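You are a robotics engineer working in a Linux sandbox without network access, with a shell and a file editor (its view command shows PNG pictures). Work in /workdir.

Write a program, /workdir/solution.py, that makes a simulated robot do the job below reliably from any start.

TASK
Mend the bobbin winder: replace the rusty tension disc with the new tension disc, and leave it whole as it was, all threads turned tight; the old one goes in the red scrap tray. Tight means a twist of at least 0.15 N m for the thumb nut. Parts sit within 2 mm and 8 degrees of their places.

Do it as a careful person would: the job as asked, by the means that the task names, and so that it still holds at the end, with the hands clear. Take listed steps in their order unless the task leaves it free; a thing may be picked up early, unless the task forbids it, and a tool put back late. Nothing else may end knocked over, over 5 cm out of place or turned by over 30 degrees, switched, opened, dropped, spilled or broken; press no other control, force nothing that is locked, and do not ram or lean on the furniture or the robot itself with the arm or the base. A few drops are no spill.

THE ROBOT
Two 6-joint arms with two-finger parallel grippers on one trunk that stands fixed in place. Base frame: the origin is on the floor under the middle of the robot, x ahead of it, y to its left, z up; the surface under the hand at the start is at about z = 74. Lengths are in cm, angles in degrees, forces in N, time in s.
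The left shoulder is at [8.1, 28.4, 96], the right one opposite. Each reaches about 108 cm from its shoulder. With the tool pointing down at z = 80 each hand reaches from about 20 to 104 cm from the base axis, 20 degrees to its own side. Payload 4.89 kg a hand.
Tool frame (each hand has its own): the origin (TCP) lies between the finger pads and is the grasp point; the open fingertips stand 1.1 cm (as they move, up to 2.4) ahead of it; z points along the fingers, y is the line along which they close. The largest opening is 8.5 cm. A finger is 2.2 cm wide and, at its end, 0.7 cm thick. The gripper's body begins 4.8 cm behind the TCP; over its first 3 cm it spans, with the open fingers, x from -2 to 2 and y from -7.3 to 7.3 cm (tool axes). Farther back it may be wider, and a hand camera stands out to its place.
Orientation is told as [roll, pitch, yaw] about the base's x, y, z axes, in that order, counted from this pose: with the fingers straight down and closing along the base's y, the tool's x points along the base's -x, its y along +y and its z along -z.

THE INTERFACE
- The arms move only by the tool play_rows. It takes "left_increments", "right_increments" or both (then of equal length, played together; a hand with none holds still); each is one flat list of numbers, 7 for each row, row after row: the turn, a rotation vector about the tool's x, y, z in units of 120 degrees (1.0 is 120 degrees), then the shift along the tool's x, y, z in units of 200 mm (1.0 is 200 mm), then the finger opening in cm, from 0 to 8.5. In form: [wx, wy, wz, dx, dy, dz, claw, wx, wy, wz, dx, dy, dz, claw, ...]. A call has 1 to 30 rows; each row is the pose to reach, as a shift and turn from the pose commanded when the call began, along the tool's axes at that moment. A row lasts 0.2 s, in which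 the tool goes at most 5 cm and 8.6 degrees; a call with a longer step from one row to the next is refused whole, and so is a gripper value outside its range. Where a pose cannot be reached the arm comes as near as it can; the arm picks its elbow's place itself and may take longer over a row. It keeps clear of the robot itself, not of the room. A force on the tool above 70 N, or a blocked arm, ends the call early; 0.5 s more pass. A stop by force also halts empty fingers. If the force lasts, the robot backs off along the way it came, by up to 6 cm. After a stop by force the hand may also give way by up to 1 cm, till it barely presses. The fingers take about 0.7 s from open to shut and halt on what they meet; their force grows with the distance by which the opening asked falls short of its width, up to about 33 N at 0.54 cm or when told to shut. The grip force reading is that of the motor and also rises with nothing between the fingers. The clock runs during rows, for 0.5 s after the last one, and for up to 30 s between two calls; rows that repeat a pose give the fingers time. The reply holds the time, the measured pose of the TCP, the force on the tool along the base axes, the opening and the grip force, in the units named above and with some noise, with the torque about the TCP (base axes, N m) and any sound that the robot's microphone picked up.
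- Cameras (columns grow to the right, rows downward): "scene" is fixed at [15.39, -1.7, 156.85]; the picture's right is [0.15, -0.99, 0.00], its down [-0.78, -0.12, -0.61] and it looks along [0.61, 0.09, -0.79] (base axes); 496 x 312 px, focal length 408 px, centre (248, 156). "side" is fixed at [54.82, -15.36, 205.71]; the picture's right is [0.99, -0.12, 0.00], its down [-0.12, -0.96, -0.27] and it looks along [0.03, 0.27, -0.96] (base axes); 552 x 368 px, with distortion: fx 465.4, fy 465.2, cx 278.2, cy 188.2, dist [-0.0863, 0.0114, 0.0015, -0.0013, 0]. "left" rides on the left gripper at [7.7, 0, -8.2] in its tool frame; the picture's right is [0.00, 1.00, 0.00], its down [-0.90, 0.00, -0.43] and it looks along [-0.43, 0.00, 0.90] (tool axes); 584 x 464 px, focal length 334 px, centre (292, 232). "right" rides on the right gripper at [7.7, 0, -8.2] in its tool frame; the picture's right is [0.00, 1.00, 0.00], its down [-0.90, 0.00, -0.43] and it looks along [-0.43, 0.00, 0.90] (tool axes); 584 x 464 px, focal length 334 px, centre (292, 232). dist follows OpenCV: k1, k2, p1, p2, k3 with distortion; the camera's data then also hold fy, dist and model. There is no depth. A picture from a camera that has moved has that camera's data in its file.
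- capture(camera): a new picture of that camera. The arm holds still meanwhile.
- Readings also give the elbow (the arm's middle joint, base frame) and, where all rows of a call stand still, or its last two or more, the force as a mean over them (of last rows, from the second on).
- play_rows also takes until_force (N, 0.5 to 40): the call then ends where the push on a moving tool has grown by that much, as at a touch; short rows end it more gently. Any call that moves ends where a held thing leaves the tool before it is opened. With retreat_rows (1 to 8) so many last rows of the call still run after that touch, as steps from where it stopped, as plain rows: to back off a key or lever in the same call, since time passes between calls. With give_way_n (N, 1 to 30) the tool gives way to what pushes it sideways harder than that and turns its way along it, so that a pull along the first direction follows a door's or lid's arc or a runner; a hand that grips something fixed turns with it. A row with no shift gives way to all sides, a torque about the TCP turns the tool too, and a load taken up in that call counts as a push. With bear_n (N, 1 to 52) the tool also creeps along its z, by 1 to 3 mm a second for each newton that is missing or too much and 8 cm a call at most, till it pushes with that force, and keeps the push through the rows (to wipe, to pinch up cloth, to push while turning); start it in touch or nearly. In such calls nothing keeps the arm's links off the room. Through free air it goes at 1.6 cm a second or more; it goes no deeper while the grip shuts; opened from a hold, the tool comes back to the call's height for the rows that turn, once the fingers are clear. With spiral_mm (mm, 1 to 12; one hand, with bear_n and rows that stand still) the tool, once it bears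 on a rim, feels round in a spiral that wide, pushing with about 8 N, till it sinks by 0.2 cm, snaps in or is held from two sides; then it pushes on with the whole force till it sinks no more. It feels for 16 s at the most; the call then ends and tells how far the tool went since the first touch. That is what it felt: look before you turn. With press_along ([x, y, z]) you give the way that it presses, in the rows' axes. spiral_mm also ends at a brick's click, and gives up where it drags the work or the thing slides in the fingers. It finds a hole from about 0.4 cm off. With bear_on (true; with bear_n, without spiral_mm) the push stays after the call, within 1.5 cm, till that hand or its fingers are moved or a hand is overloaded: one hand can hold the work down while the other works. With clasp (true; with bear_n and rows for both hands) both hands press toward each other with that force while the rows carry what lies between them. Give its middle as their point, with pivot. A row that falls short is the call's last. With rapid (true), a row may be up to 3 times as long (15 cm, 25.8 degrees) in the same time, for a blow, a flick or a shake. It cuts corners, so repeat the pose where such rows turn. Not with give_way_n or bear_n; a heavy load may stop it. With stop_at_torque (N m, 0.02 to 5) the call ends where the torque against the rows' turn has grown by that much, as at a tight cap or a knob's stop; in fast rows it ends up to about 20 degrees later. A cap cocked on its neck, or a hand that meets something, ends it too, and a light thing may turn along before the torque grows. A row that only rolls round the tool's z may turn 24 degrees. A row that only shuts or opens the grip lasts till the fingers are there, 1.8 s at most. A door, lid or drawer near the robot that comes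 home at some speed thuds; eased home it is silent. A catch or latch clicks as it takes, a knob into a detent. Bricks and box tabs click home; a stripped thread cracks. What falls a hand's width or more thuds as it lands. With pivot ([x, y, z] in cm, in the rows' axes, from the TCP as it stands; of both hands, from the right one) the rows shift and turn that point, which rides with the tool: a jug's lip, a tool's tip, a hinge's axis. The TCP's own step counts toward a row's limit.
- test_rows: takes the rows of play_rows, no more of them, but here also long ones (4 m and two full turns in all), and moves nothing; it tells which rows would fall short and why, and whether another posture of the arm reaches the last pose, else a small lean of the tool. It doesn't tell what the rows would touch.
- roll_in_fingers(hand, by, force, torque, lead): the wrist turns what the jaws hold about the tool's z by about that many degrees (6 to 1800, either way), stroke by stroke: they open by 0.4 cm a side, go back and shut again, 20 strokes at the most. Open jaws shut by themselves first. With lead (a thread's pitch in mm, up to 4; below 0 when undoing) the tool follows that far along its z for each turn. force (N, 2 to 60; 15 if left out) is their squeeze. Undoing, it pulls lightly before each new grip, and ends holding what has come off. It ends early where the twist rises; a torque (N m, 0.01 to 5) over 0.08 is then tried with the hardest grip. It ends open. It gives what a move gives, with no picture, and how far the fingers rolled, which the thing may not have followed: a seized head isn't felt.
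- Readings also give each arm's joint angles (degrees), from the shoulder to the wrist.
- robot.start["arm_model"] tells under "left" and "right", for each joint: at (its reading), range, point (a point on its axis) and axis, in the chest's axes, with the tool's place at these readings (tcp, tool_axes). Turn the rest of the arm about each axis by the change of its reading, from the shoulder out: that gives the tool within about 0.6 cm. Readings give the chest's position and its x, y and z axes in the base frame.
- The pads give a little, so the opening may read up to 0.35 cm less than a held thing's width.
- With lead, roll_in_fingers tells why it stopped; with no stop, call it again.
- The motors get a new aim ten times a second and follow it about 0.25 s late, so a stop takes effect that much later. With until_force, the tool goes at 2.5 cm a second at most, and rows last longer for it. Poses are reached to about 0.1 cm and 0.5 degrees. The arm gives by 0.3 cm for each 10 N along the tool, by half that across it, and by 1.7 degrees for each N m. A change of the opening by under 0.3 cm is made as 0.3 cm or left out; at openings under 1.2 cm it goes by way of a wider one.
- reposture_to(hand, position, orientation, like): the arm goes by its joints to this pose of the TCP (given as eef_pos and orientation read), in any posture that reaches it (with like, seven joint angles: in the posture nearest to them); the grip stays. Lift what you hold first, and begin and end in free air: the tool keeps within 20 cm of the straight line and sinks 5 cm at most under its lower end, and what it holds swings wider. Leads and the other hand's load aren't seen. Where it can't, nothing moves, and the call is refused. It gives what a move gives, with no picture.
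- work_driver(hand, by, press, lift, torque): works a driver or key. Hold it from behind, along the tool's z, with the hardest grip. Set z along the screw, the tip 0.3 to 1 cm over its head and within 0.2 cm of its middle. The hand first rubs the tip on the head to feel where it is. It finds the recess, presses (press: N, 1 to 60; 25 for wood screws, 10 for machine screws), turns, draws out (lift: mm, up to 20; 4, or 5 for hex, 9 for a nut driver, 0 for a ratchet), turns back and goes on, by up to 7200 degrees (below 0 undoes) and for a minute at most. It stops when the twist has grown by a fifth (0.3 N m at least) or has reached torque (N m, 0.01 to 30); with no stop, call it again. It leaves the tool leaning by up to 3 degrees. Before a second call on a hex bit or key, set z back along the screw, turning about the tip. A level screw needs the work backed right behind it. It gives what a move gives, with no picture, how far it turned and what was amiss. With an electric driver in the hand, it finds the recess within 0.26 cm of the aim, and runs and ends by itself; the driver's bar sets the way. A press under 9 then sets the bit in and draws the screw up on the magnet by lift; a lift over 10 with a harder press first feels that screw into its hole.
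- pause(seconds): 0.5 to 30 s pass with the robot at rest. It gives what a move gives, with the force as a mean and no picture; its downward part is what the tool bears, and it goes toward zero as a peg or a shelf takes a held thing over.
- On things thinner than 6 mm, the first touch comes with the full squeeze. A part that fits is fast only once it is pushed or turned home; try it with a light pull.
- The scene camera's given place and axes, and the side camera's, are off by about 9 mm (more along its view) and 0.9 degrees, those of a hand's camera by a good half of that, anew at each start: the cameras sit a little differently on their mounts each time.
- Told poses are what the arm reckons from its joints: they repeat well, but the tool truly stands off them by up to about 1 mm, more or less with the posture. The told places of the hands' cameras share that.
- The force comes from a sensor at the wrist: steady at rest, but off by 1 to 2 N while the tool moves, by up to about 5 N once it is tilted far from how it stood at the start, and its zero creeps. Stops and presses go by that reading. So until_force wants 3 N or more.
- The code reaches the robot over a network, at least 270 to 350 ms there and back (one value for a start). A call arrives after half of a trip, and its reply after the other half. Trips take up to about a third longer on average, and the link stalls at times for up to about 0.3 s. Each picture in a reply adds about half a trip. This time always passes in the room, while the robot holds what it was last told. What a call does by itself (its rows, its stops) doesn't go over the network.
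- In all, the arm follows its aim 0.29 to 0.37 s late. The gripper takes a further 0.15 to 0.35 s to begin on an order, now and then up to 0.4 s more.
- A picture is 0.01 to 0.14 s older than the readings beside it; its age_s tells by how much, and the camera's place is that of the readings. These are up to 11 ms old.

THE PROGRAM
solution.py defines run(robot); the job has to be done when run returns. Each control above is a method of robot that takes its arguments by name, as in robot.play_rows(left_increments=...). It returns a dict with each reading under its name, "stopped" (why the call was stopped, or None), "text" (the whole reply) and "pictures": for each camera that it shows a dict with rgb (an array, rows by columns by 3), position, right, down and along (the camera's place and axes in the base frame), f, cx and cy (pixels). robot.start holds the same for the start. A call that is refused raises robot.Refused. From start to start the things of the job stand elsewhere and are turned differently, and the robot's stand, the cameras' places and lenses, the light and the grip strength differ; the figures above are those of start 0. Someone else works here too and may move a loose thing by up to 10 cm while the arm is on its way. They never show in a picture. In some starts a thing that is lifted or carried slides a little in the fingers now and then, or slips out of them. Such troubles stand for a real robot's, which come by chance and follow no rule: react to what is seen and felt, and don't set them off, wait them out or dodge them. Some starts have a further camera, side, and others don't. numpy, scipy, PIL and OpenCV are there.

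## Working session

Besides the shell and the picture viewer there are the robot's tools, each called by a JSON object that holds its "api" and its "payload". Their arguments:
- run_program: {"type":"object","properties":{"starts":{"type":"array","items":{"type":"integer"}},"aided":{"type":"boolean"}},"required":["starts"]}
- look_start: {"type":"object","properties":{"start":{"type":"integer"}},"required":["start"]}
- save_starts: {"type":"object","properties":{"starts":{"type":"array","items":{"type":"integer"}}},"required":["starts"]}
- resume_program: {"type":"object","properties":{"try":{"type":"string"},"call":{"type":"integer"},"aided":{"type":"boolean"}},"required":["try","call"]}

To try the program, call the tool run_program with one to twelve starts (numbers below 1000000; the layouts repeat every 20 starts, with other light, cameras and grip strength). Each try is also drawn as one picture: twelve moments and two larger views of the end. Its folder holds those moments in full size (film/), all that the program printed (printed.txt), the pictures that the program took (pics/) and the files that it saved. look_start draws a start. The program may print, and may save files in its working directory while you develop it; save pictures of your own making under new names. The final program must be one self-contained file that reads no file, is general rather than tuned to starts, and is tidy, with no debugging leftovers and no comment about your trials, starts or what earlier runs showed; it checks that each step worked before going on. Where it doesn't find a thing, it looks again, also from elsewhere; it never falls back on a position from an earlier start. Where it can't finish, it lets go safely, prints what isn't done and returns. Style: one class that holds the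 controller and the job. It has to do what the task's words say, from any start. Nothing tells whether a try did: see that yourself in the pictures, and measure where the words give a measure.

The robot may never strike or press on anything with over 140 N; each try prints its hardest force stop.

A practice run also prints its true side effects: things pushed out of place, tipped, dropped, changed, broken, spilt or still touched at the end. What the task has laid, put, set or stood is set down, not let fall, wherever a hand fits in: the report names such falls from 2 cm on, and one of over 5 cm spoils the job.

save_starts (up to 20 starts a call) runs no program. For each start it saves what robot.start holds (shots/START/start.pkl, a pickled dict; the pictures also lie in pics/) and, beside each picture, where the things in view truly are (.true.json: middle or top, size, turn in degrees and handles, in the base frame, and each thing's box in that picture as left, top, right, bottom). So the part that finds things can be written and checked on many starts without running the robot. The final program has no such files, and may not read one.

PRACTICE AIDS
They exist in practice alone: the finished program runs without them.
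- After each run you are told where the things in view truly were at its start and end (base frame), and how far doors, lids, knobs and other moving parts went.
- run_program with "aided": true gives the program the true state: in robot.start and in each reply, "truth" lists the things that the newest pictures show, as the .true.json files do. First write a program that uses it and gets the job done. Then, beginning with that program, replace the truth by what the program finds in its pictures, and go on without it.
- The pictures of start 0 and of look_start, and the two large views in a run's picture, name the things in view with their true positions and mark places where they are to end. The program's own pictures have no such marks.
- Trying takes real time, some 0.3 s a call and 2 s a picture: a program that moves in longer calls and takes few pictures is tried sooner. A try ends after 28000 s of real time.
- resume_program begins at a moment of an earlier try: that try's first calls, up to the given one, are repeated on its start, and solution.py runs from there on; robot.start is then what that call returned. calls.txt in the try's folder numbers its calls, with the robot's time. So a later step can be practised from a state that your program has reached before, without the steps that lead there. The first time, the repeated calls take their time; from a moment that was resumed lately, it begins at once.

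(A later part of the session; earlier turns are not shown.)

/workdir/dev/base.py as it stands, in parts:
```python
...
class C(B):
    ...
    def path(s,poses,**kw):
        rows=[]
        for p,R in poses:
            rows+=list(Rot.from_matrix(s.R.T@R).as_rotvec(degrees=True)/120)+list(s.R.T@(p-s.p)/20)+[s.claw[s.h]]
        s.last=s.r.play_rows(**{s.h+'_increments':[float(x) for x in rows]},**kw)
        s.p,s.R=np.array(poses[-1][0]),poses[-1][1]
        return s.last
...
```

View /workdir/v/ends45_0.png

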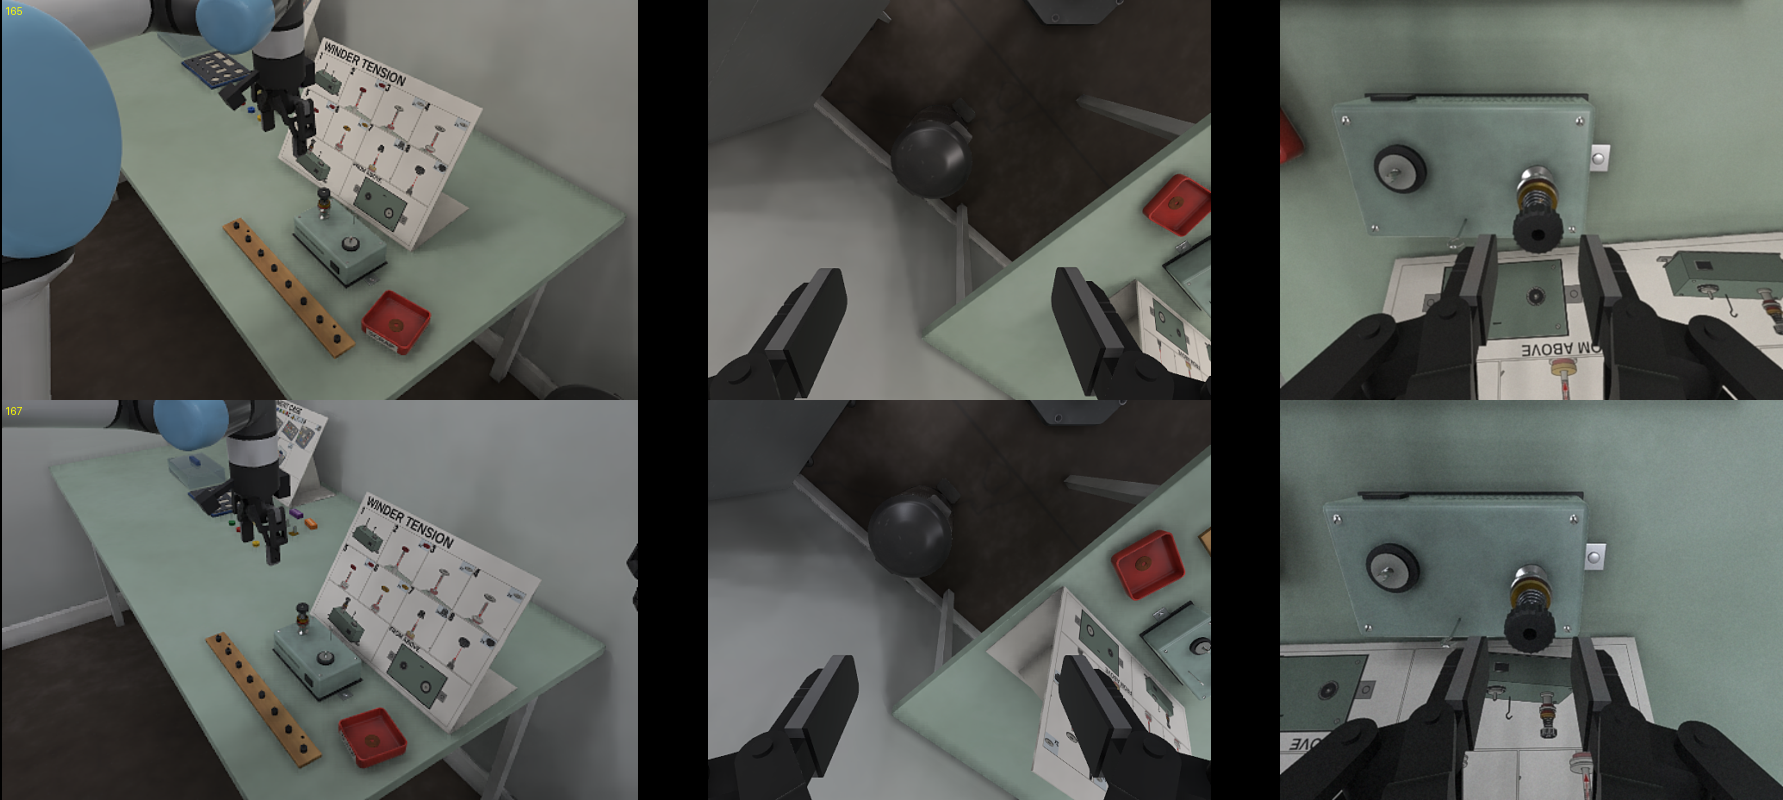

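View /workdir/v/ends45_1.png

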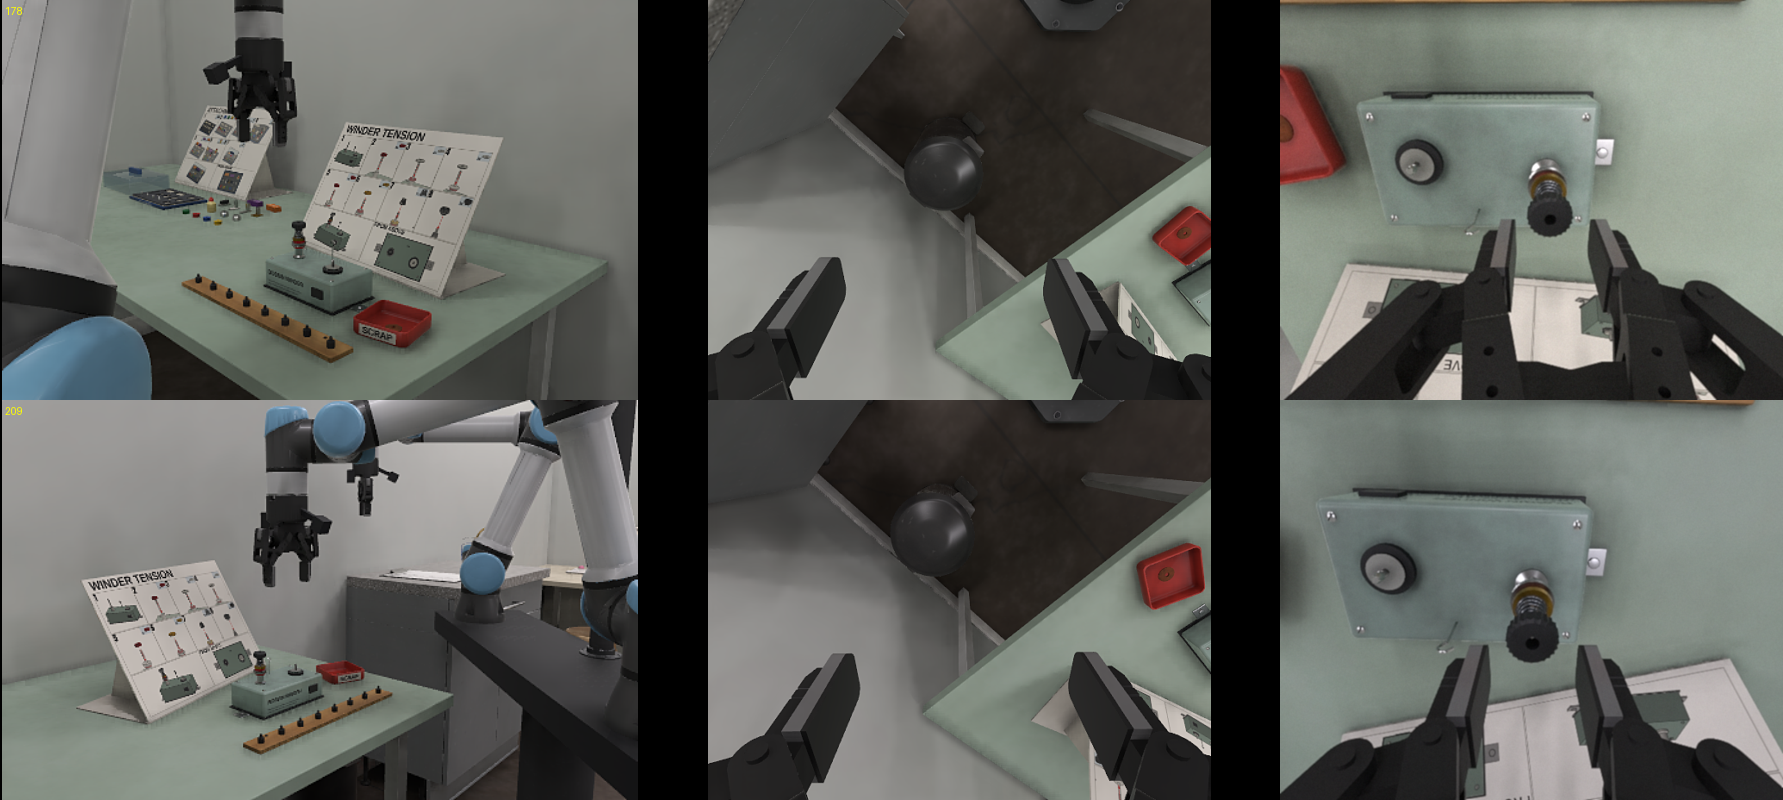

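View /workdir/runs/045_start182/film.png

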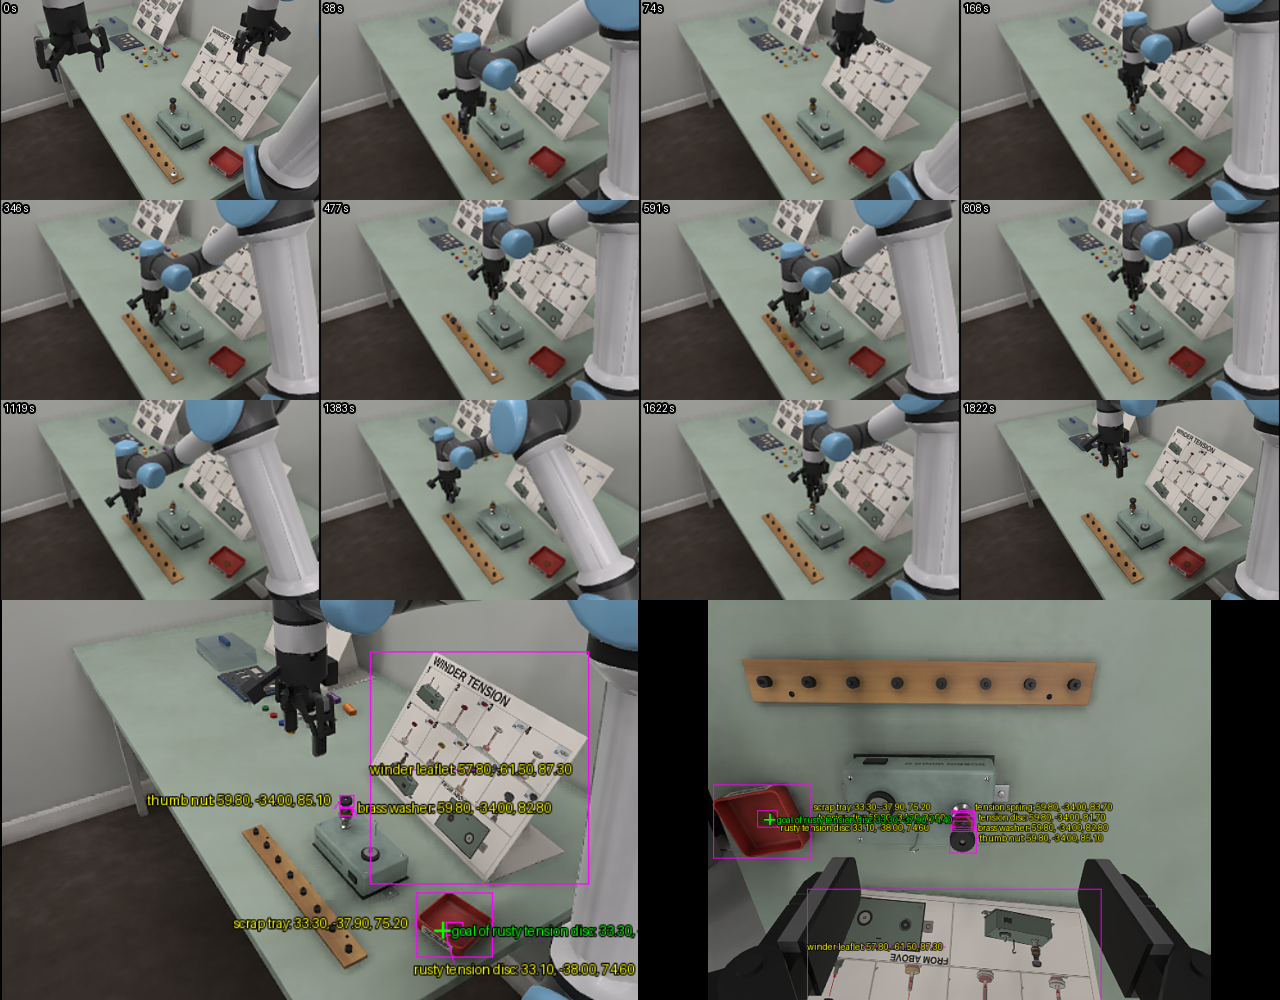

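```bash
cd /workdir; ls runs/045_start182/pics/*.png | xargs -n1 basename | tr '\n' ' '; echo; sed -n '425,480p' runs/045_start182/calls.txt | cut -c1-220; python3 - <<'E'
from PIL import Image, ImageDraw
import glob,os
fs=sorted(glob.glob('runs/045_start182/pics/*.png'))
fs=[f for f in fs if int(os.path.basename(f)[:3])>=380]
print(len(fs))
w,h=292,232
n=7
o=Image.new('RGB',(w*n,h*((len(fs)+n-1)//n)))
for i,f in enumerate(fs):
    im=Image.open(f).convert('RGB').resize((w,h))
    ImageDraw.Draw(im).text((3,3),os.path.basename(f),fill=(255,255,0))
    o.paste(im,((i%n)*w,(i//n)*h))
o.save('v/s182.png'); print(o.size)
E
```

```text
000_left.png 000_right.png 000_scene.png 000_side.png 005_right.png 008_right.png 010_right.png 013_right.png 015_right.png 018_right.png 020_right.png 023_right.png 025_right.png 028_right.png 030_right.png 046_right.png 049_right.png 052_right.png 054_right.png 057_right.png 106_right.png 117_right.png 132_right.png 143_right.png 166_right.png 176_right.png 192_right.png 204_right.png 219_right.png 222_right.png 239_right.png 248_right.png 255_right.png 256_right.png 279_right.png 312_right.png 349_right.png 380_right.png 405_right.png 452_right.png 454_right.png 457_right.png 459_right.png 461_right.png 466_right.png 468_right.png 470_right.png 476_right.png 478_right.png 480_right.png 505_right.png 508_right.png 510_right.png 540_right.png 542_right.png 544_right.png 546_right.png 548_right.png 553_right.png 555_right.png 557_right.png 564_right.png 566_right.png 568_right.png 593_right.png 595_right.png 597_right.png 625_right.png 627_right.png 629_right.png 653_right.png 655_right.png 657_right.png 683_right.png 685_right.png 687_right.png 711_right.png 741_right.png 
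425 969.8 s capture
426 973.1 s play_rows
427 973.4 s capture
428 980.6 s play_rows
429 985.4 s play_rows
430 986.8 s play_rows
431 988.2 s play_rows
432 989.6 s play_rows
433 990.0 s capture
434 993.1 s play_rows
435 993.5 s capture
436 996.7 s play_rows
437 997.0 s capture
438 1006.4 s play_rows
439 1008.7 s play_rows
440 1013.5 s play_rows
441 1018.1 s play_rows
442 1019.5 s play_rows
443 1020.8 s play_rows
444 1023.8 s play_rows
445 1025.8 s play_rows
446 1028.8 s play_rows
447 1030.8 s play_rows
448 1033.3 s play_rows
449 1035.3 s play_rows
450 1036.7 s play_rows
451 1041.7 s play_rows
452 1043.9 s play_rows
453 1045.4 s play_rows
454 1047.2 s play_rows
455 1049.1 s play_rows
456 1051.1 s play_rows
457 1053.7 s play_rows
458 1055.5 s play_rows
459 1057.5 s play_rows
460 1058.8 s play_rows
461 1059.2 s capture
462 1062.3 s play_rows
463 1062.7 s capture
464 1065.9 s play_rows
465 1066.3 s capture
466 1074.0 s play_rows
467 1077.4 s play_rows
468 1079.3 s play_rows
469 1083.9 s play_rows
470 1088.5 s play_rows
471 1091.5 s play_rows
472 1093.2 s play_rows
473 1096.2 s play_rows
474 1098.2 s play_rows
475 1100.1 s play_rows
476 1102.1 s play_rows
477 1103.8 s play_rows
478 1106.0 s play_rows
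479 1107.4 s play_rows
480 1108.8 s play_rows
41
(2044, 1392)
```

View /workdir/v/s182.png

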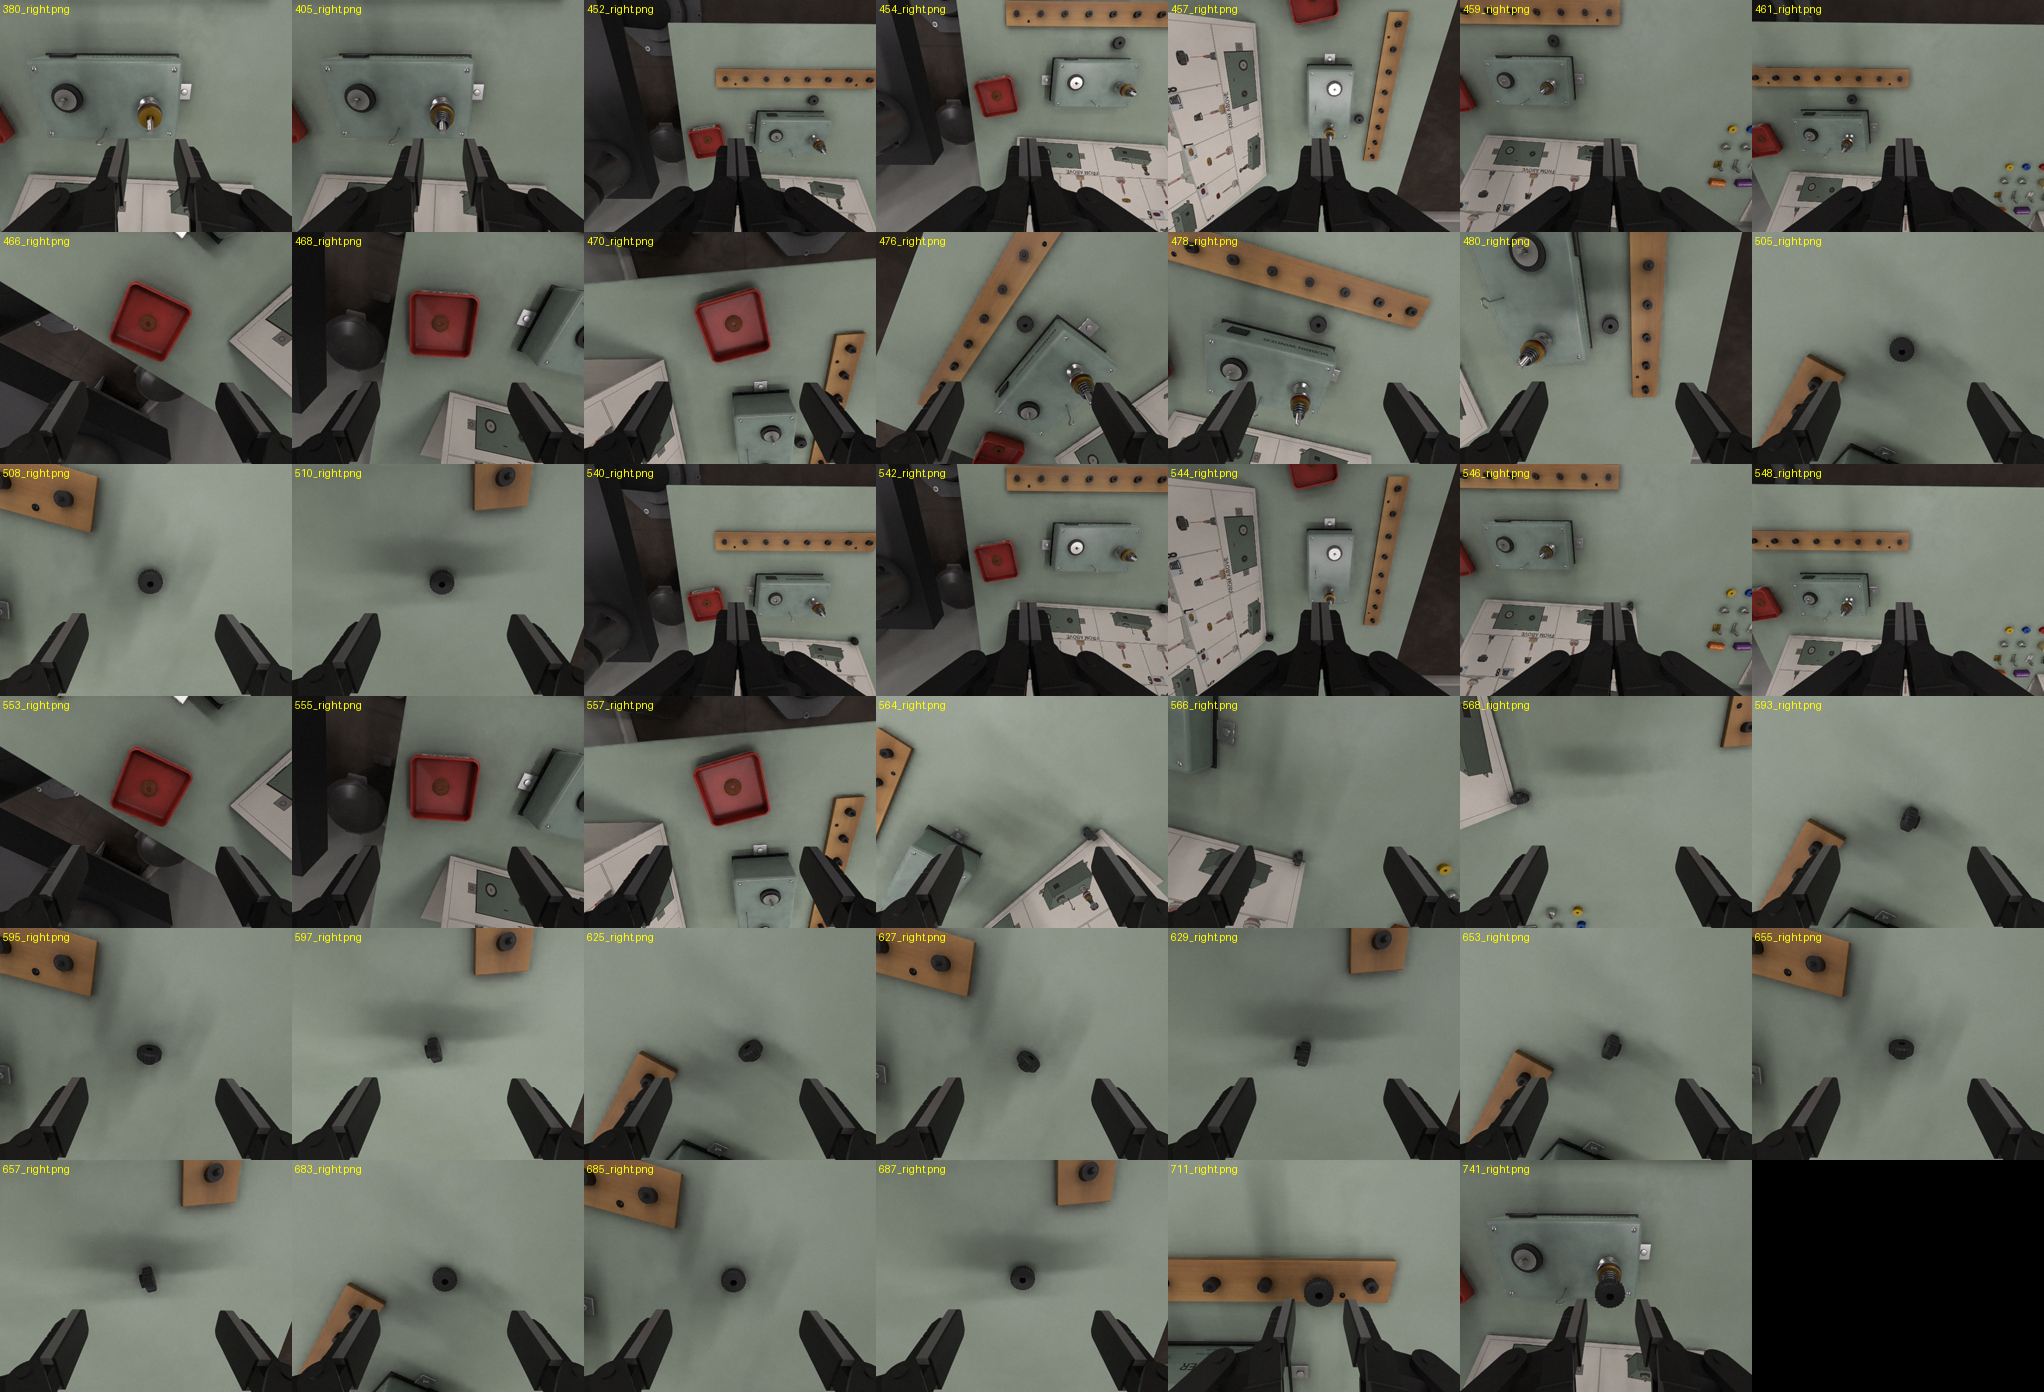

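```bash
cd /workdir; for d in runs/044_* runs/045_*; do echo "$d printed=$(wc -c < $d/printed.txt) calls=$(wc -l < $d/calls.txt) pics=$(ls $d/pics/*.png | wc -l) same=$(cmp -s $d/solution.py solution.py && echo y) end=$(tail -1 $d/calls.txt)"; done; python3 - <<'E'
from PIL import Image, ImageDraw
import glob,os
for s in (165,175):
    fs=sorted(glob.glob(f'runs/045_start{s}/pics/*.png'))[4:]
    w,h=220,175
    n=9
    o=Image.new('RGB',(w*n,h*((len(fs)+n-1)//n)))
    for i,f in enumerate(fs):
        im=Image.open(f).convert('RGB').resize((w,h))
        ImageDraw.Draw(im).text((3,3),os.path.basename(f),fill=(255,255,0))
        o.paste(im,((i%n)*w,(i//n)*h))
    o.save(f'v/s{s}.png'); print(o.size)
E
```

```text
runs/044_start141 printed=0 calls=495 pics=43 same=y end=495 1289.2 s play_rows
runs/044_start142 printed=0 calls=432 pics=40 same=y end=432 1133.7 s play_rows
runs/044_start144 printed=0 calls=424 pics=41 same=y end=424 1194.3 s play_rows
runs/044_start146 printed=0 calls=448 pics=40 same=y end=448 1190.0 s play_rows
runs/044_start148 printed=0 calls=430 pics=40 same=y end=430 1145.0 s play_rows
runs/044_start151 printed=0 calls=475 pics=41 same=y end=475 1193.2 s play_rows
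runs/044_start153 printed=0 calls=416 pics=40 same=y end=416 1174.3 s play_rows
runs/044_start154 printed=0 calls=426 pics=40 same=y end=426 1208.3 s play_rows
runs/044_start156 printed=0 calls=436 pics=40 same=y end=436 1164.5 s play_rows
runs/044_start157 printed=0 calls=420 pics=40 same=y end=420 1178.7 s play_rows
runs/044_start159 printed=0 calls=479 pics=42 same=y end=479 1240.4 s play_rows
runs/044_start170 printed=0 calls=466 pics=41 same=y end=466 1220.0 s play_rows
runs/045_start160 printed=0 calls=461 pics=40 same=y end=461 1175.8 s play_rows
runs/045_start163 printed=0 calls=456 pics=40 same=y end=456 1233.5 s play_rows
runs/045_start165 printed=0 calls=465 pics=49 same=y end=465 1270.3 s play_rows
runs/045_start167 printed=0 calls=458 pics=41 same=y end=458 1208.6 s play_rows
runs/045_start169 printed=0 calls=433 pics=40 same=y end=433 1144.9 s play_rows
runs/045_start172 printed=0 calls=442 pics=40 same=y end=442 1167.5 s play_rows
runs/045_start175 printed=0 calls=475 pics=48 same=y end=475 1216.8 s play_rows
runs/045_start178 printed=0 calls=433 pics=41 same=y end=433 1211.7 s play_rows
runs/045_start182 printed=0 calls=713 pics=78 same=y end=713 1821.9 s play_rows
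runs/045_start205 printed=0 calls=456 pics=40 same=y end=456 1189.8 s play_rows
runs/045_start209 printed=0 calls=479 pics=41 same=y end=479 1242.2 s play_rows
runs/045_start216 printed=0 calls=475 pics=41 same=y end=475 1180.3 s play_rows
(1980, 875)
(1980, 875)
```

View /workdir/v/s165.png

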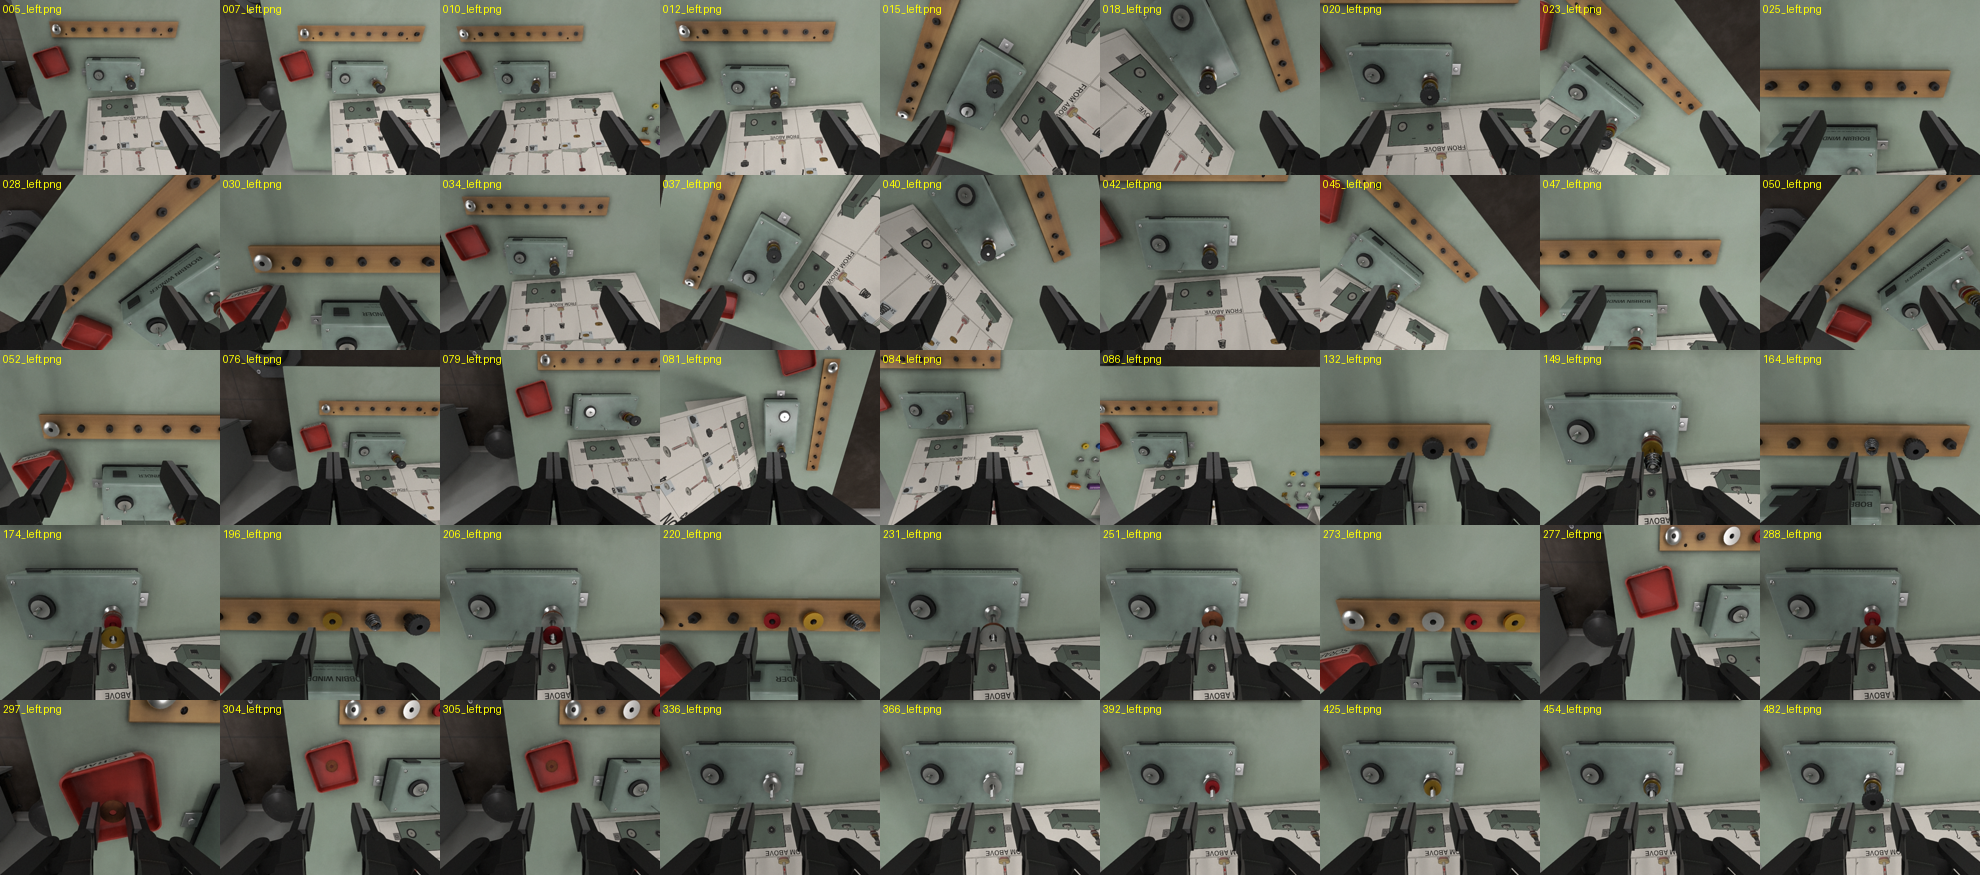

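View /workdir/v/s175.png

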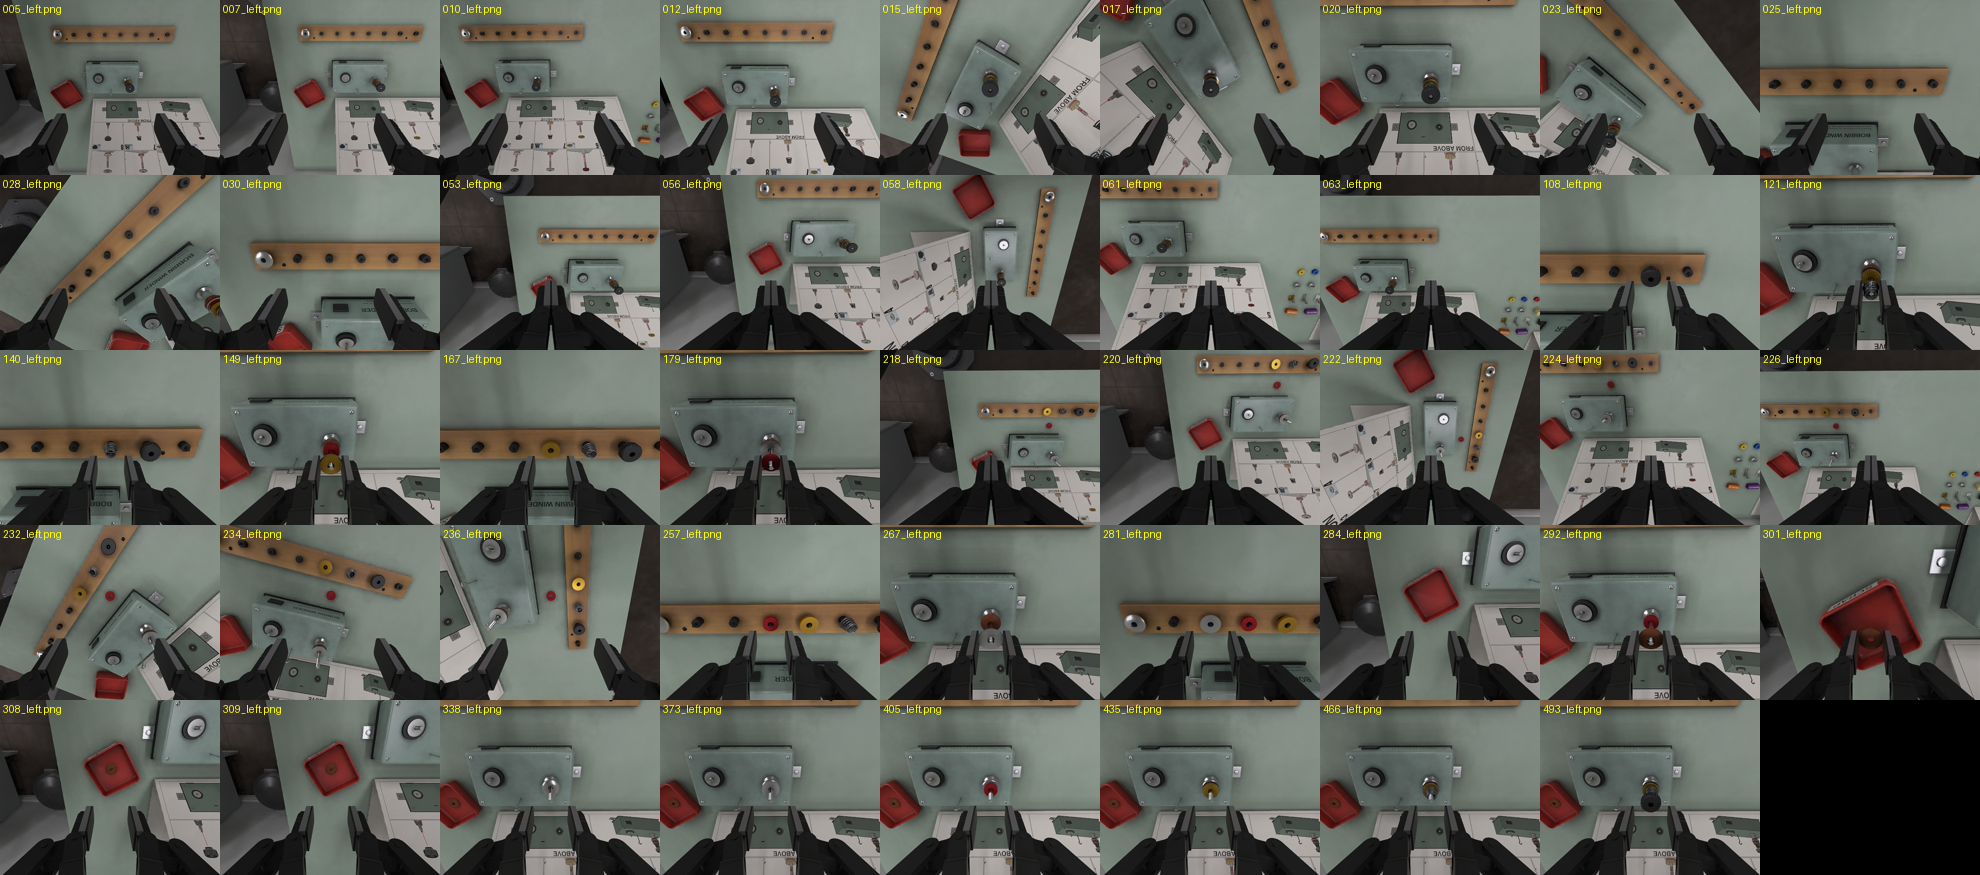

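```bash
cd /workdir; python3 - <<'E'
from PIL import Image, ImageDraw
import glob,os
w,h=220,175
n=9
fs=[]
for s in (141,159):
    a=sorted(glob.glob(f'runs/044_start{s}/pics/*.png'))[20:]
    a+= [None]*((-len(a))%n)
    fs+=[(s,f) for f in a]
o=Image.new('RGB',(w*n,h*(len(fs)//n)))
for i,(s,f) in enumerate(fs):
    if f is None: continue
    im=Image.open(f).convert('RGB').resize((w,h))
    ImageDraw.Draw(im).text((3,3),f'{s} '+os.path.basename(f),fill=(255,255,0))
    o.paste(im,((i%n)*w,(i//n)*h))
o.save('v/s141_159.png'); print(o.size)
E
python3 -m py_compile solution.py && echo compiled; grep -nE "open\(|truth|pickle|imwrite|\.save\(|^class |^def |^import |^from |print\(" solution.py; cmp solution.py dev/final_044.py && echo same
```

```text
(1980, 1050)
compiled
9:from collections import namedtuple
11:import cv2
12:import numpy as np
13:from scipy.optimize import least_squares
14:from scipy.spatial.transform import Rotation
83:def unit(vector):
87:def at_height(point, z):
91:def heading(yaw):
95:def bearing(vector):
99:def wrapped(angle, lowest=-180):
103:def tilt_of(axis):
107:def tool_axes(angles):
112:def circle(radius, z=0.0, count=72):
117:def view_of(picture, mount=np.zeros(6)):
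124:def project(view, points):
139:def in_frame(view, pixels, margin=0):
144:def sample(image, pixels):
148:def grid_about(centre, reach, cell):
154:def top_view(view, grid):
161:def chroma(rgb):
166:def colours(rgb):
176:def tint_at(view, points):
181:def tint(view, centre, spread=70, radii=(0.65, 0.75, 0.85)):
189:def blobs(mask, grid, close):
198:def find_strip(view, z, centre, reach, cell):
216:def find_tray(view, z, centre, reach):
227:def dark_spots(view, grid, radius):
243:def find_nut(views, z, centre, reach):
259:def silhouette(view, centre, rings, count=48):
268:def sight(view, centre, rings, reach):
297:def find_pegs(view, middle, along):
322:def calibrate(pictures, nut, pegs):
353:def tipped(body, axis):
359:def depth_below(body, axis):
363:def edge_field(image):
371:def shades(rgb):
377:def straight_share(field, reach=55):
389:def outline_match(view, body, place, axes, shifts):
418:def fit_pose(views, body, place, floor):
440:def new_spots(before, after, grid, hidden):
458:def peaks(score, grid, count, floor):
466:class WinderRepair:
1173:        print(f"Not done: {trouble}.")
1175:            print(f"The {part.name} was last {place}.")
1178:def run(robot):
same
```

View /workdir/v/s141_159.png

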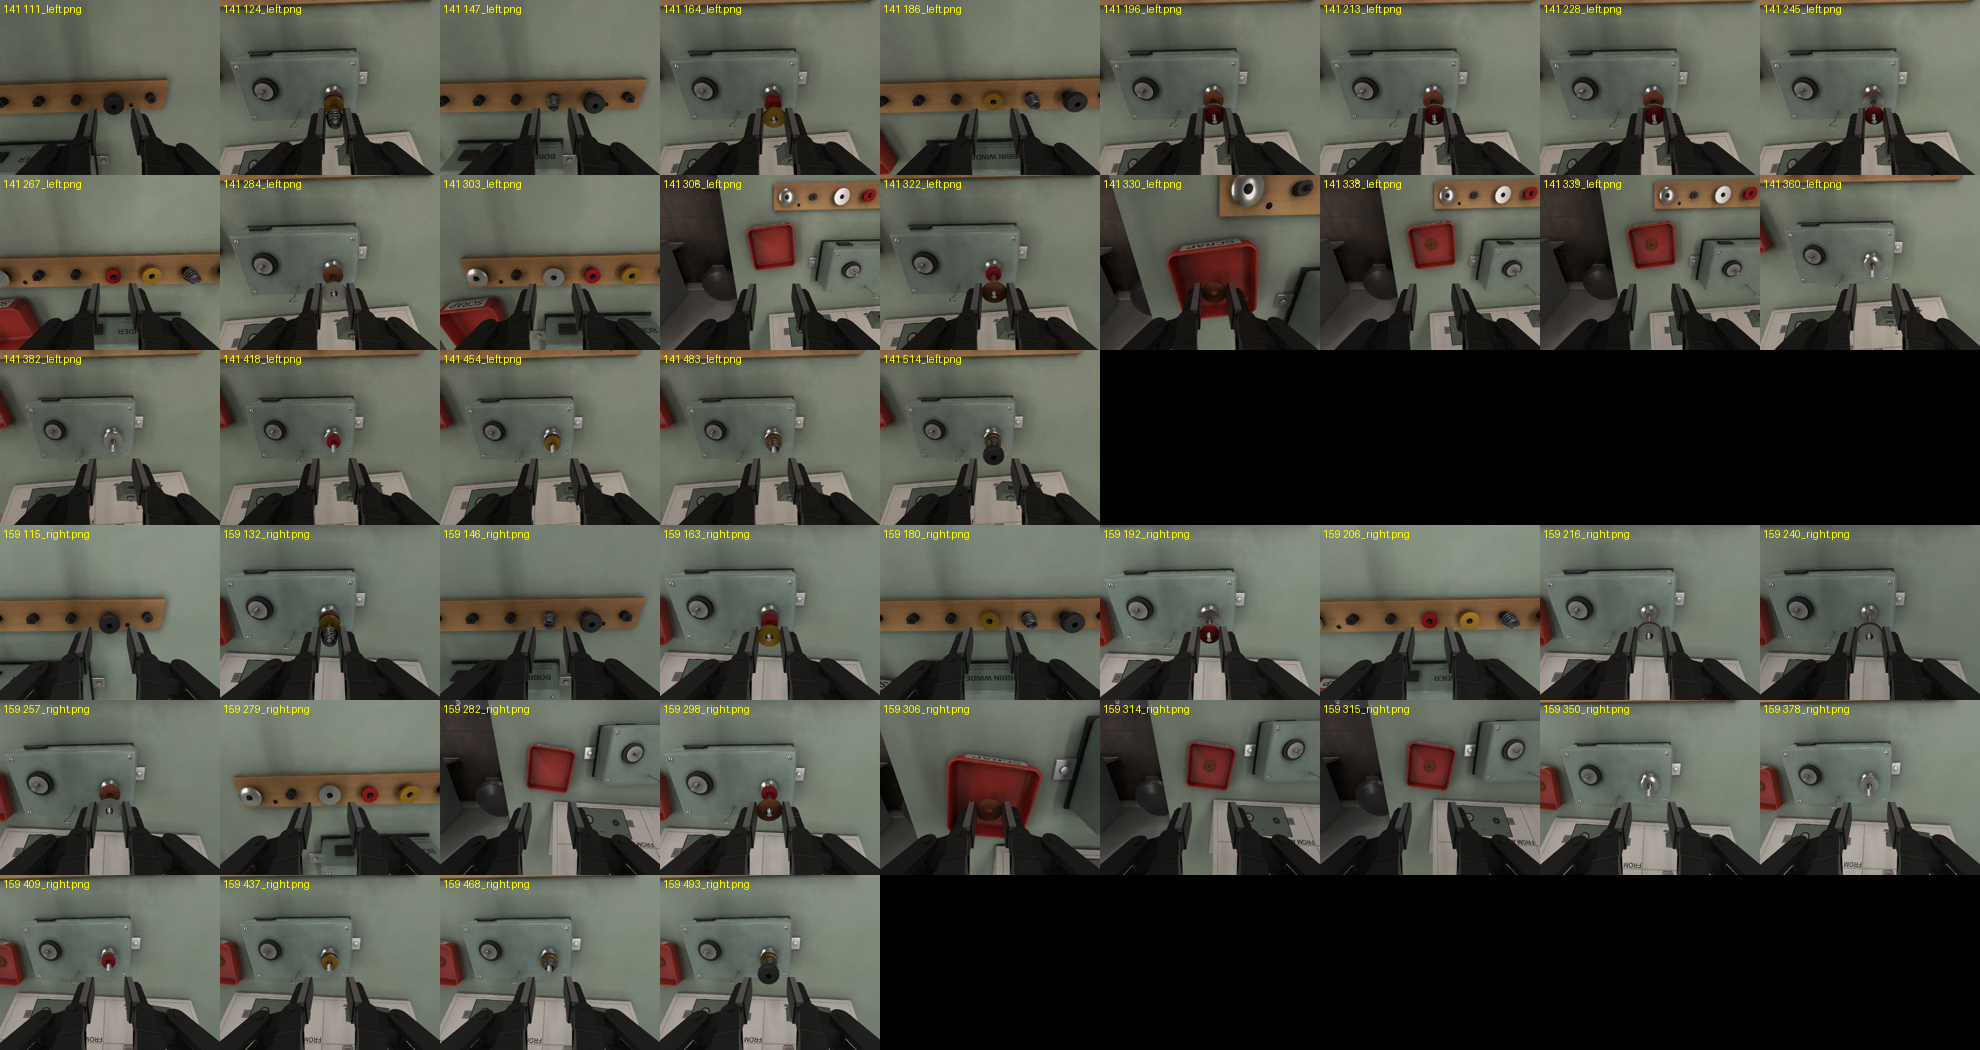

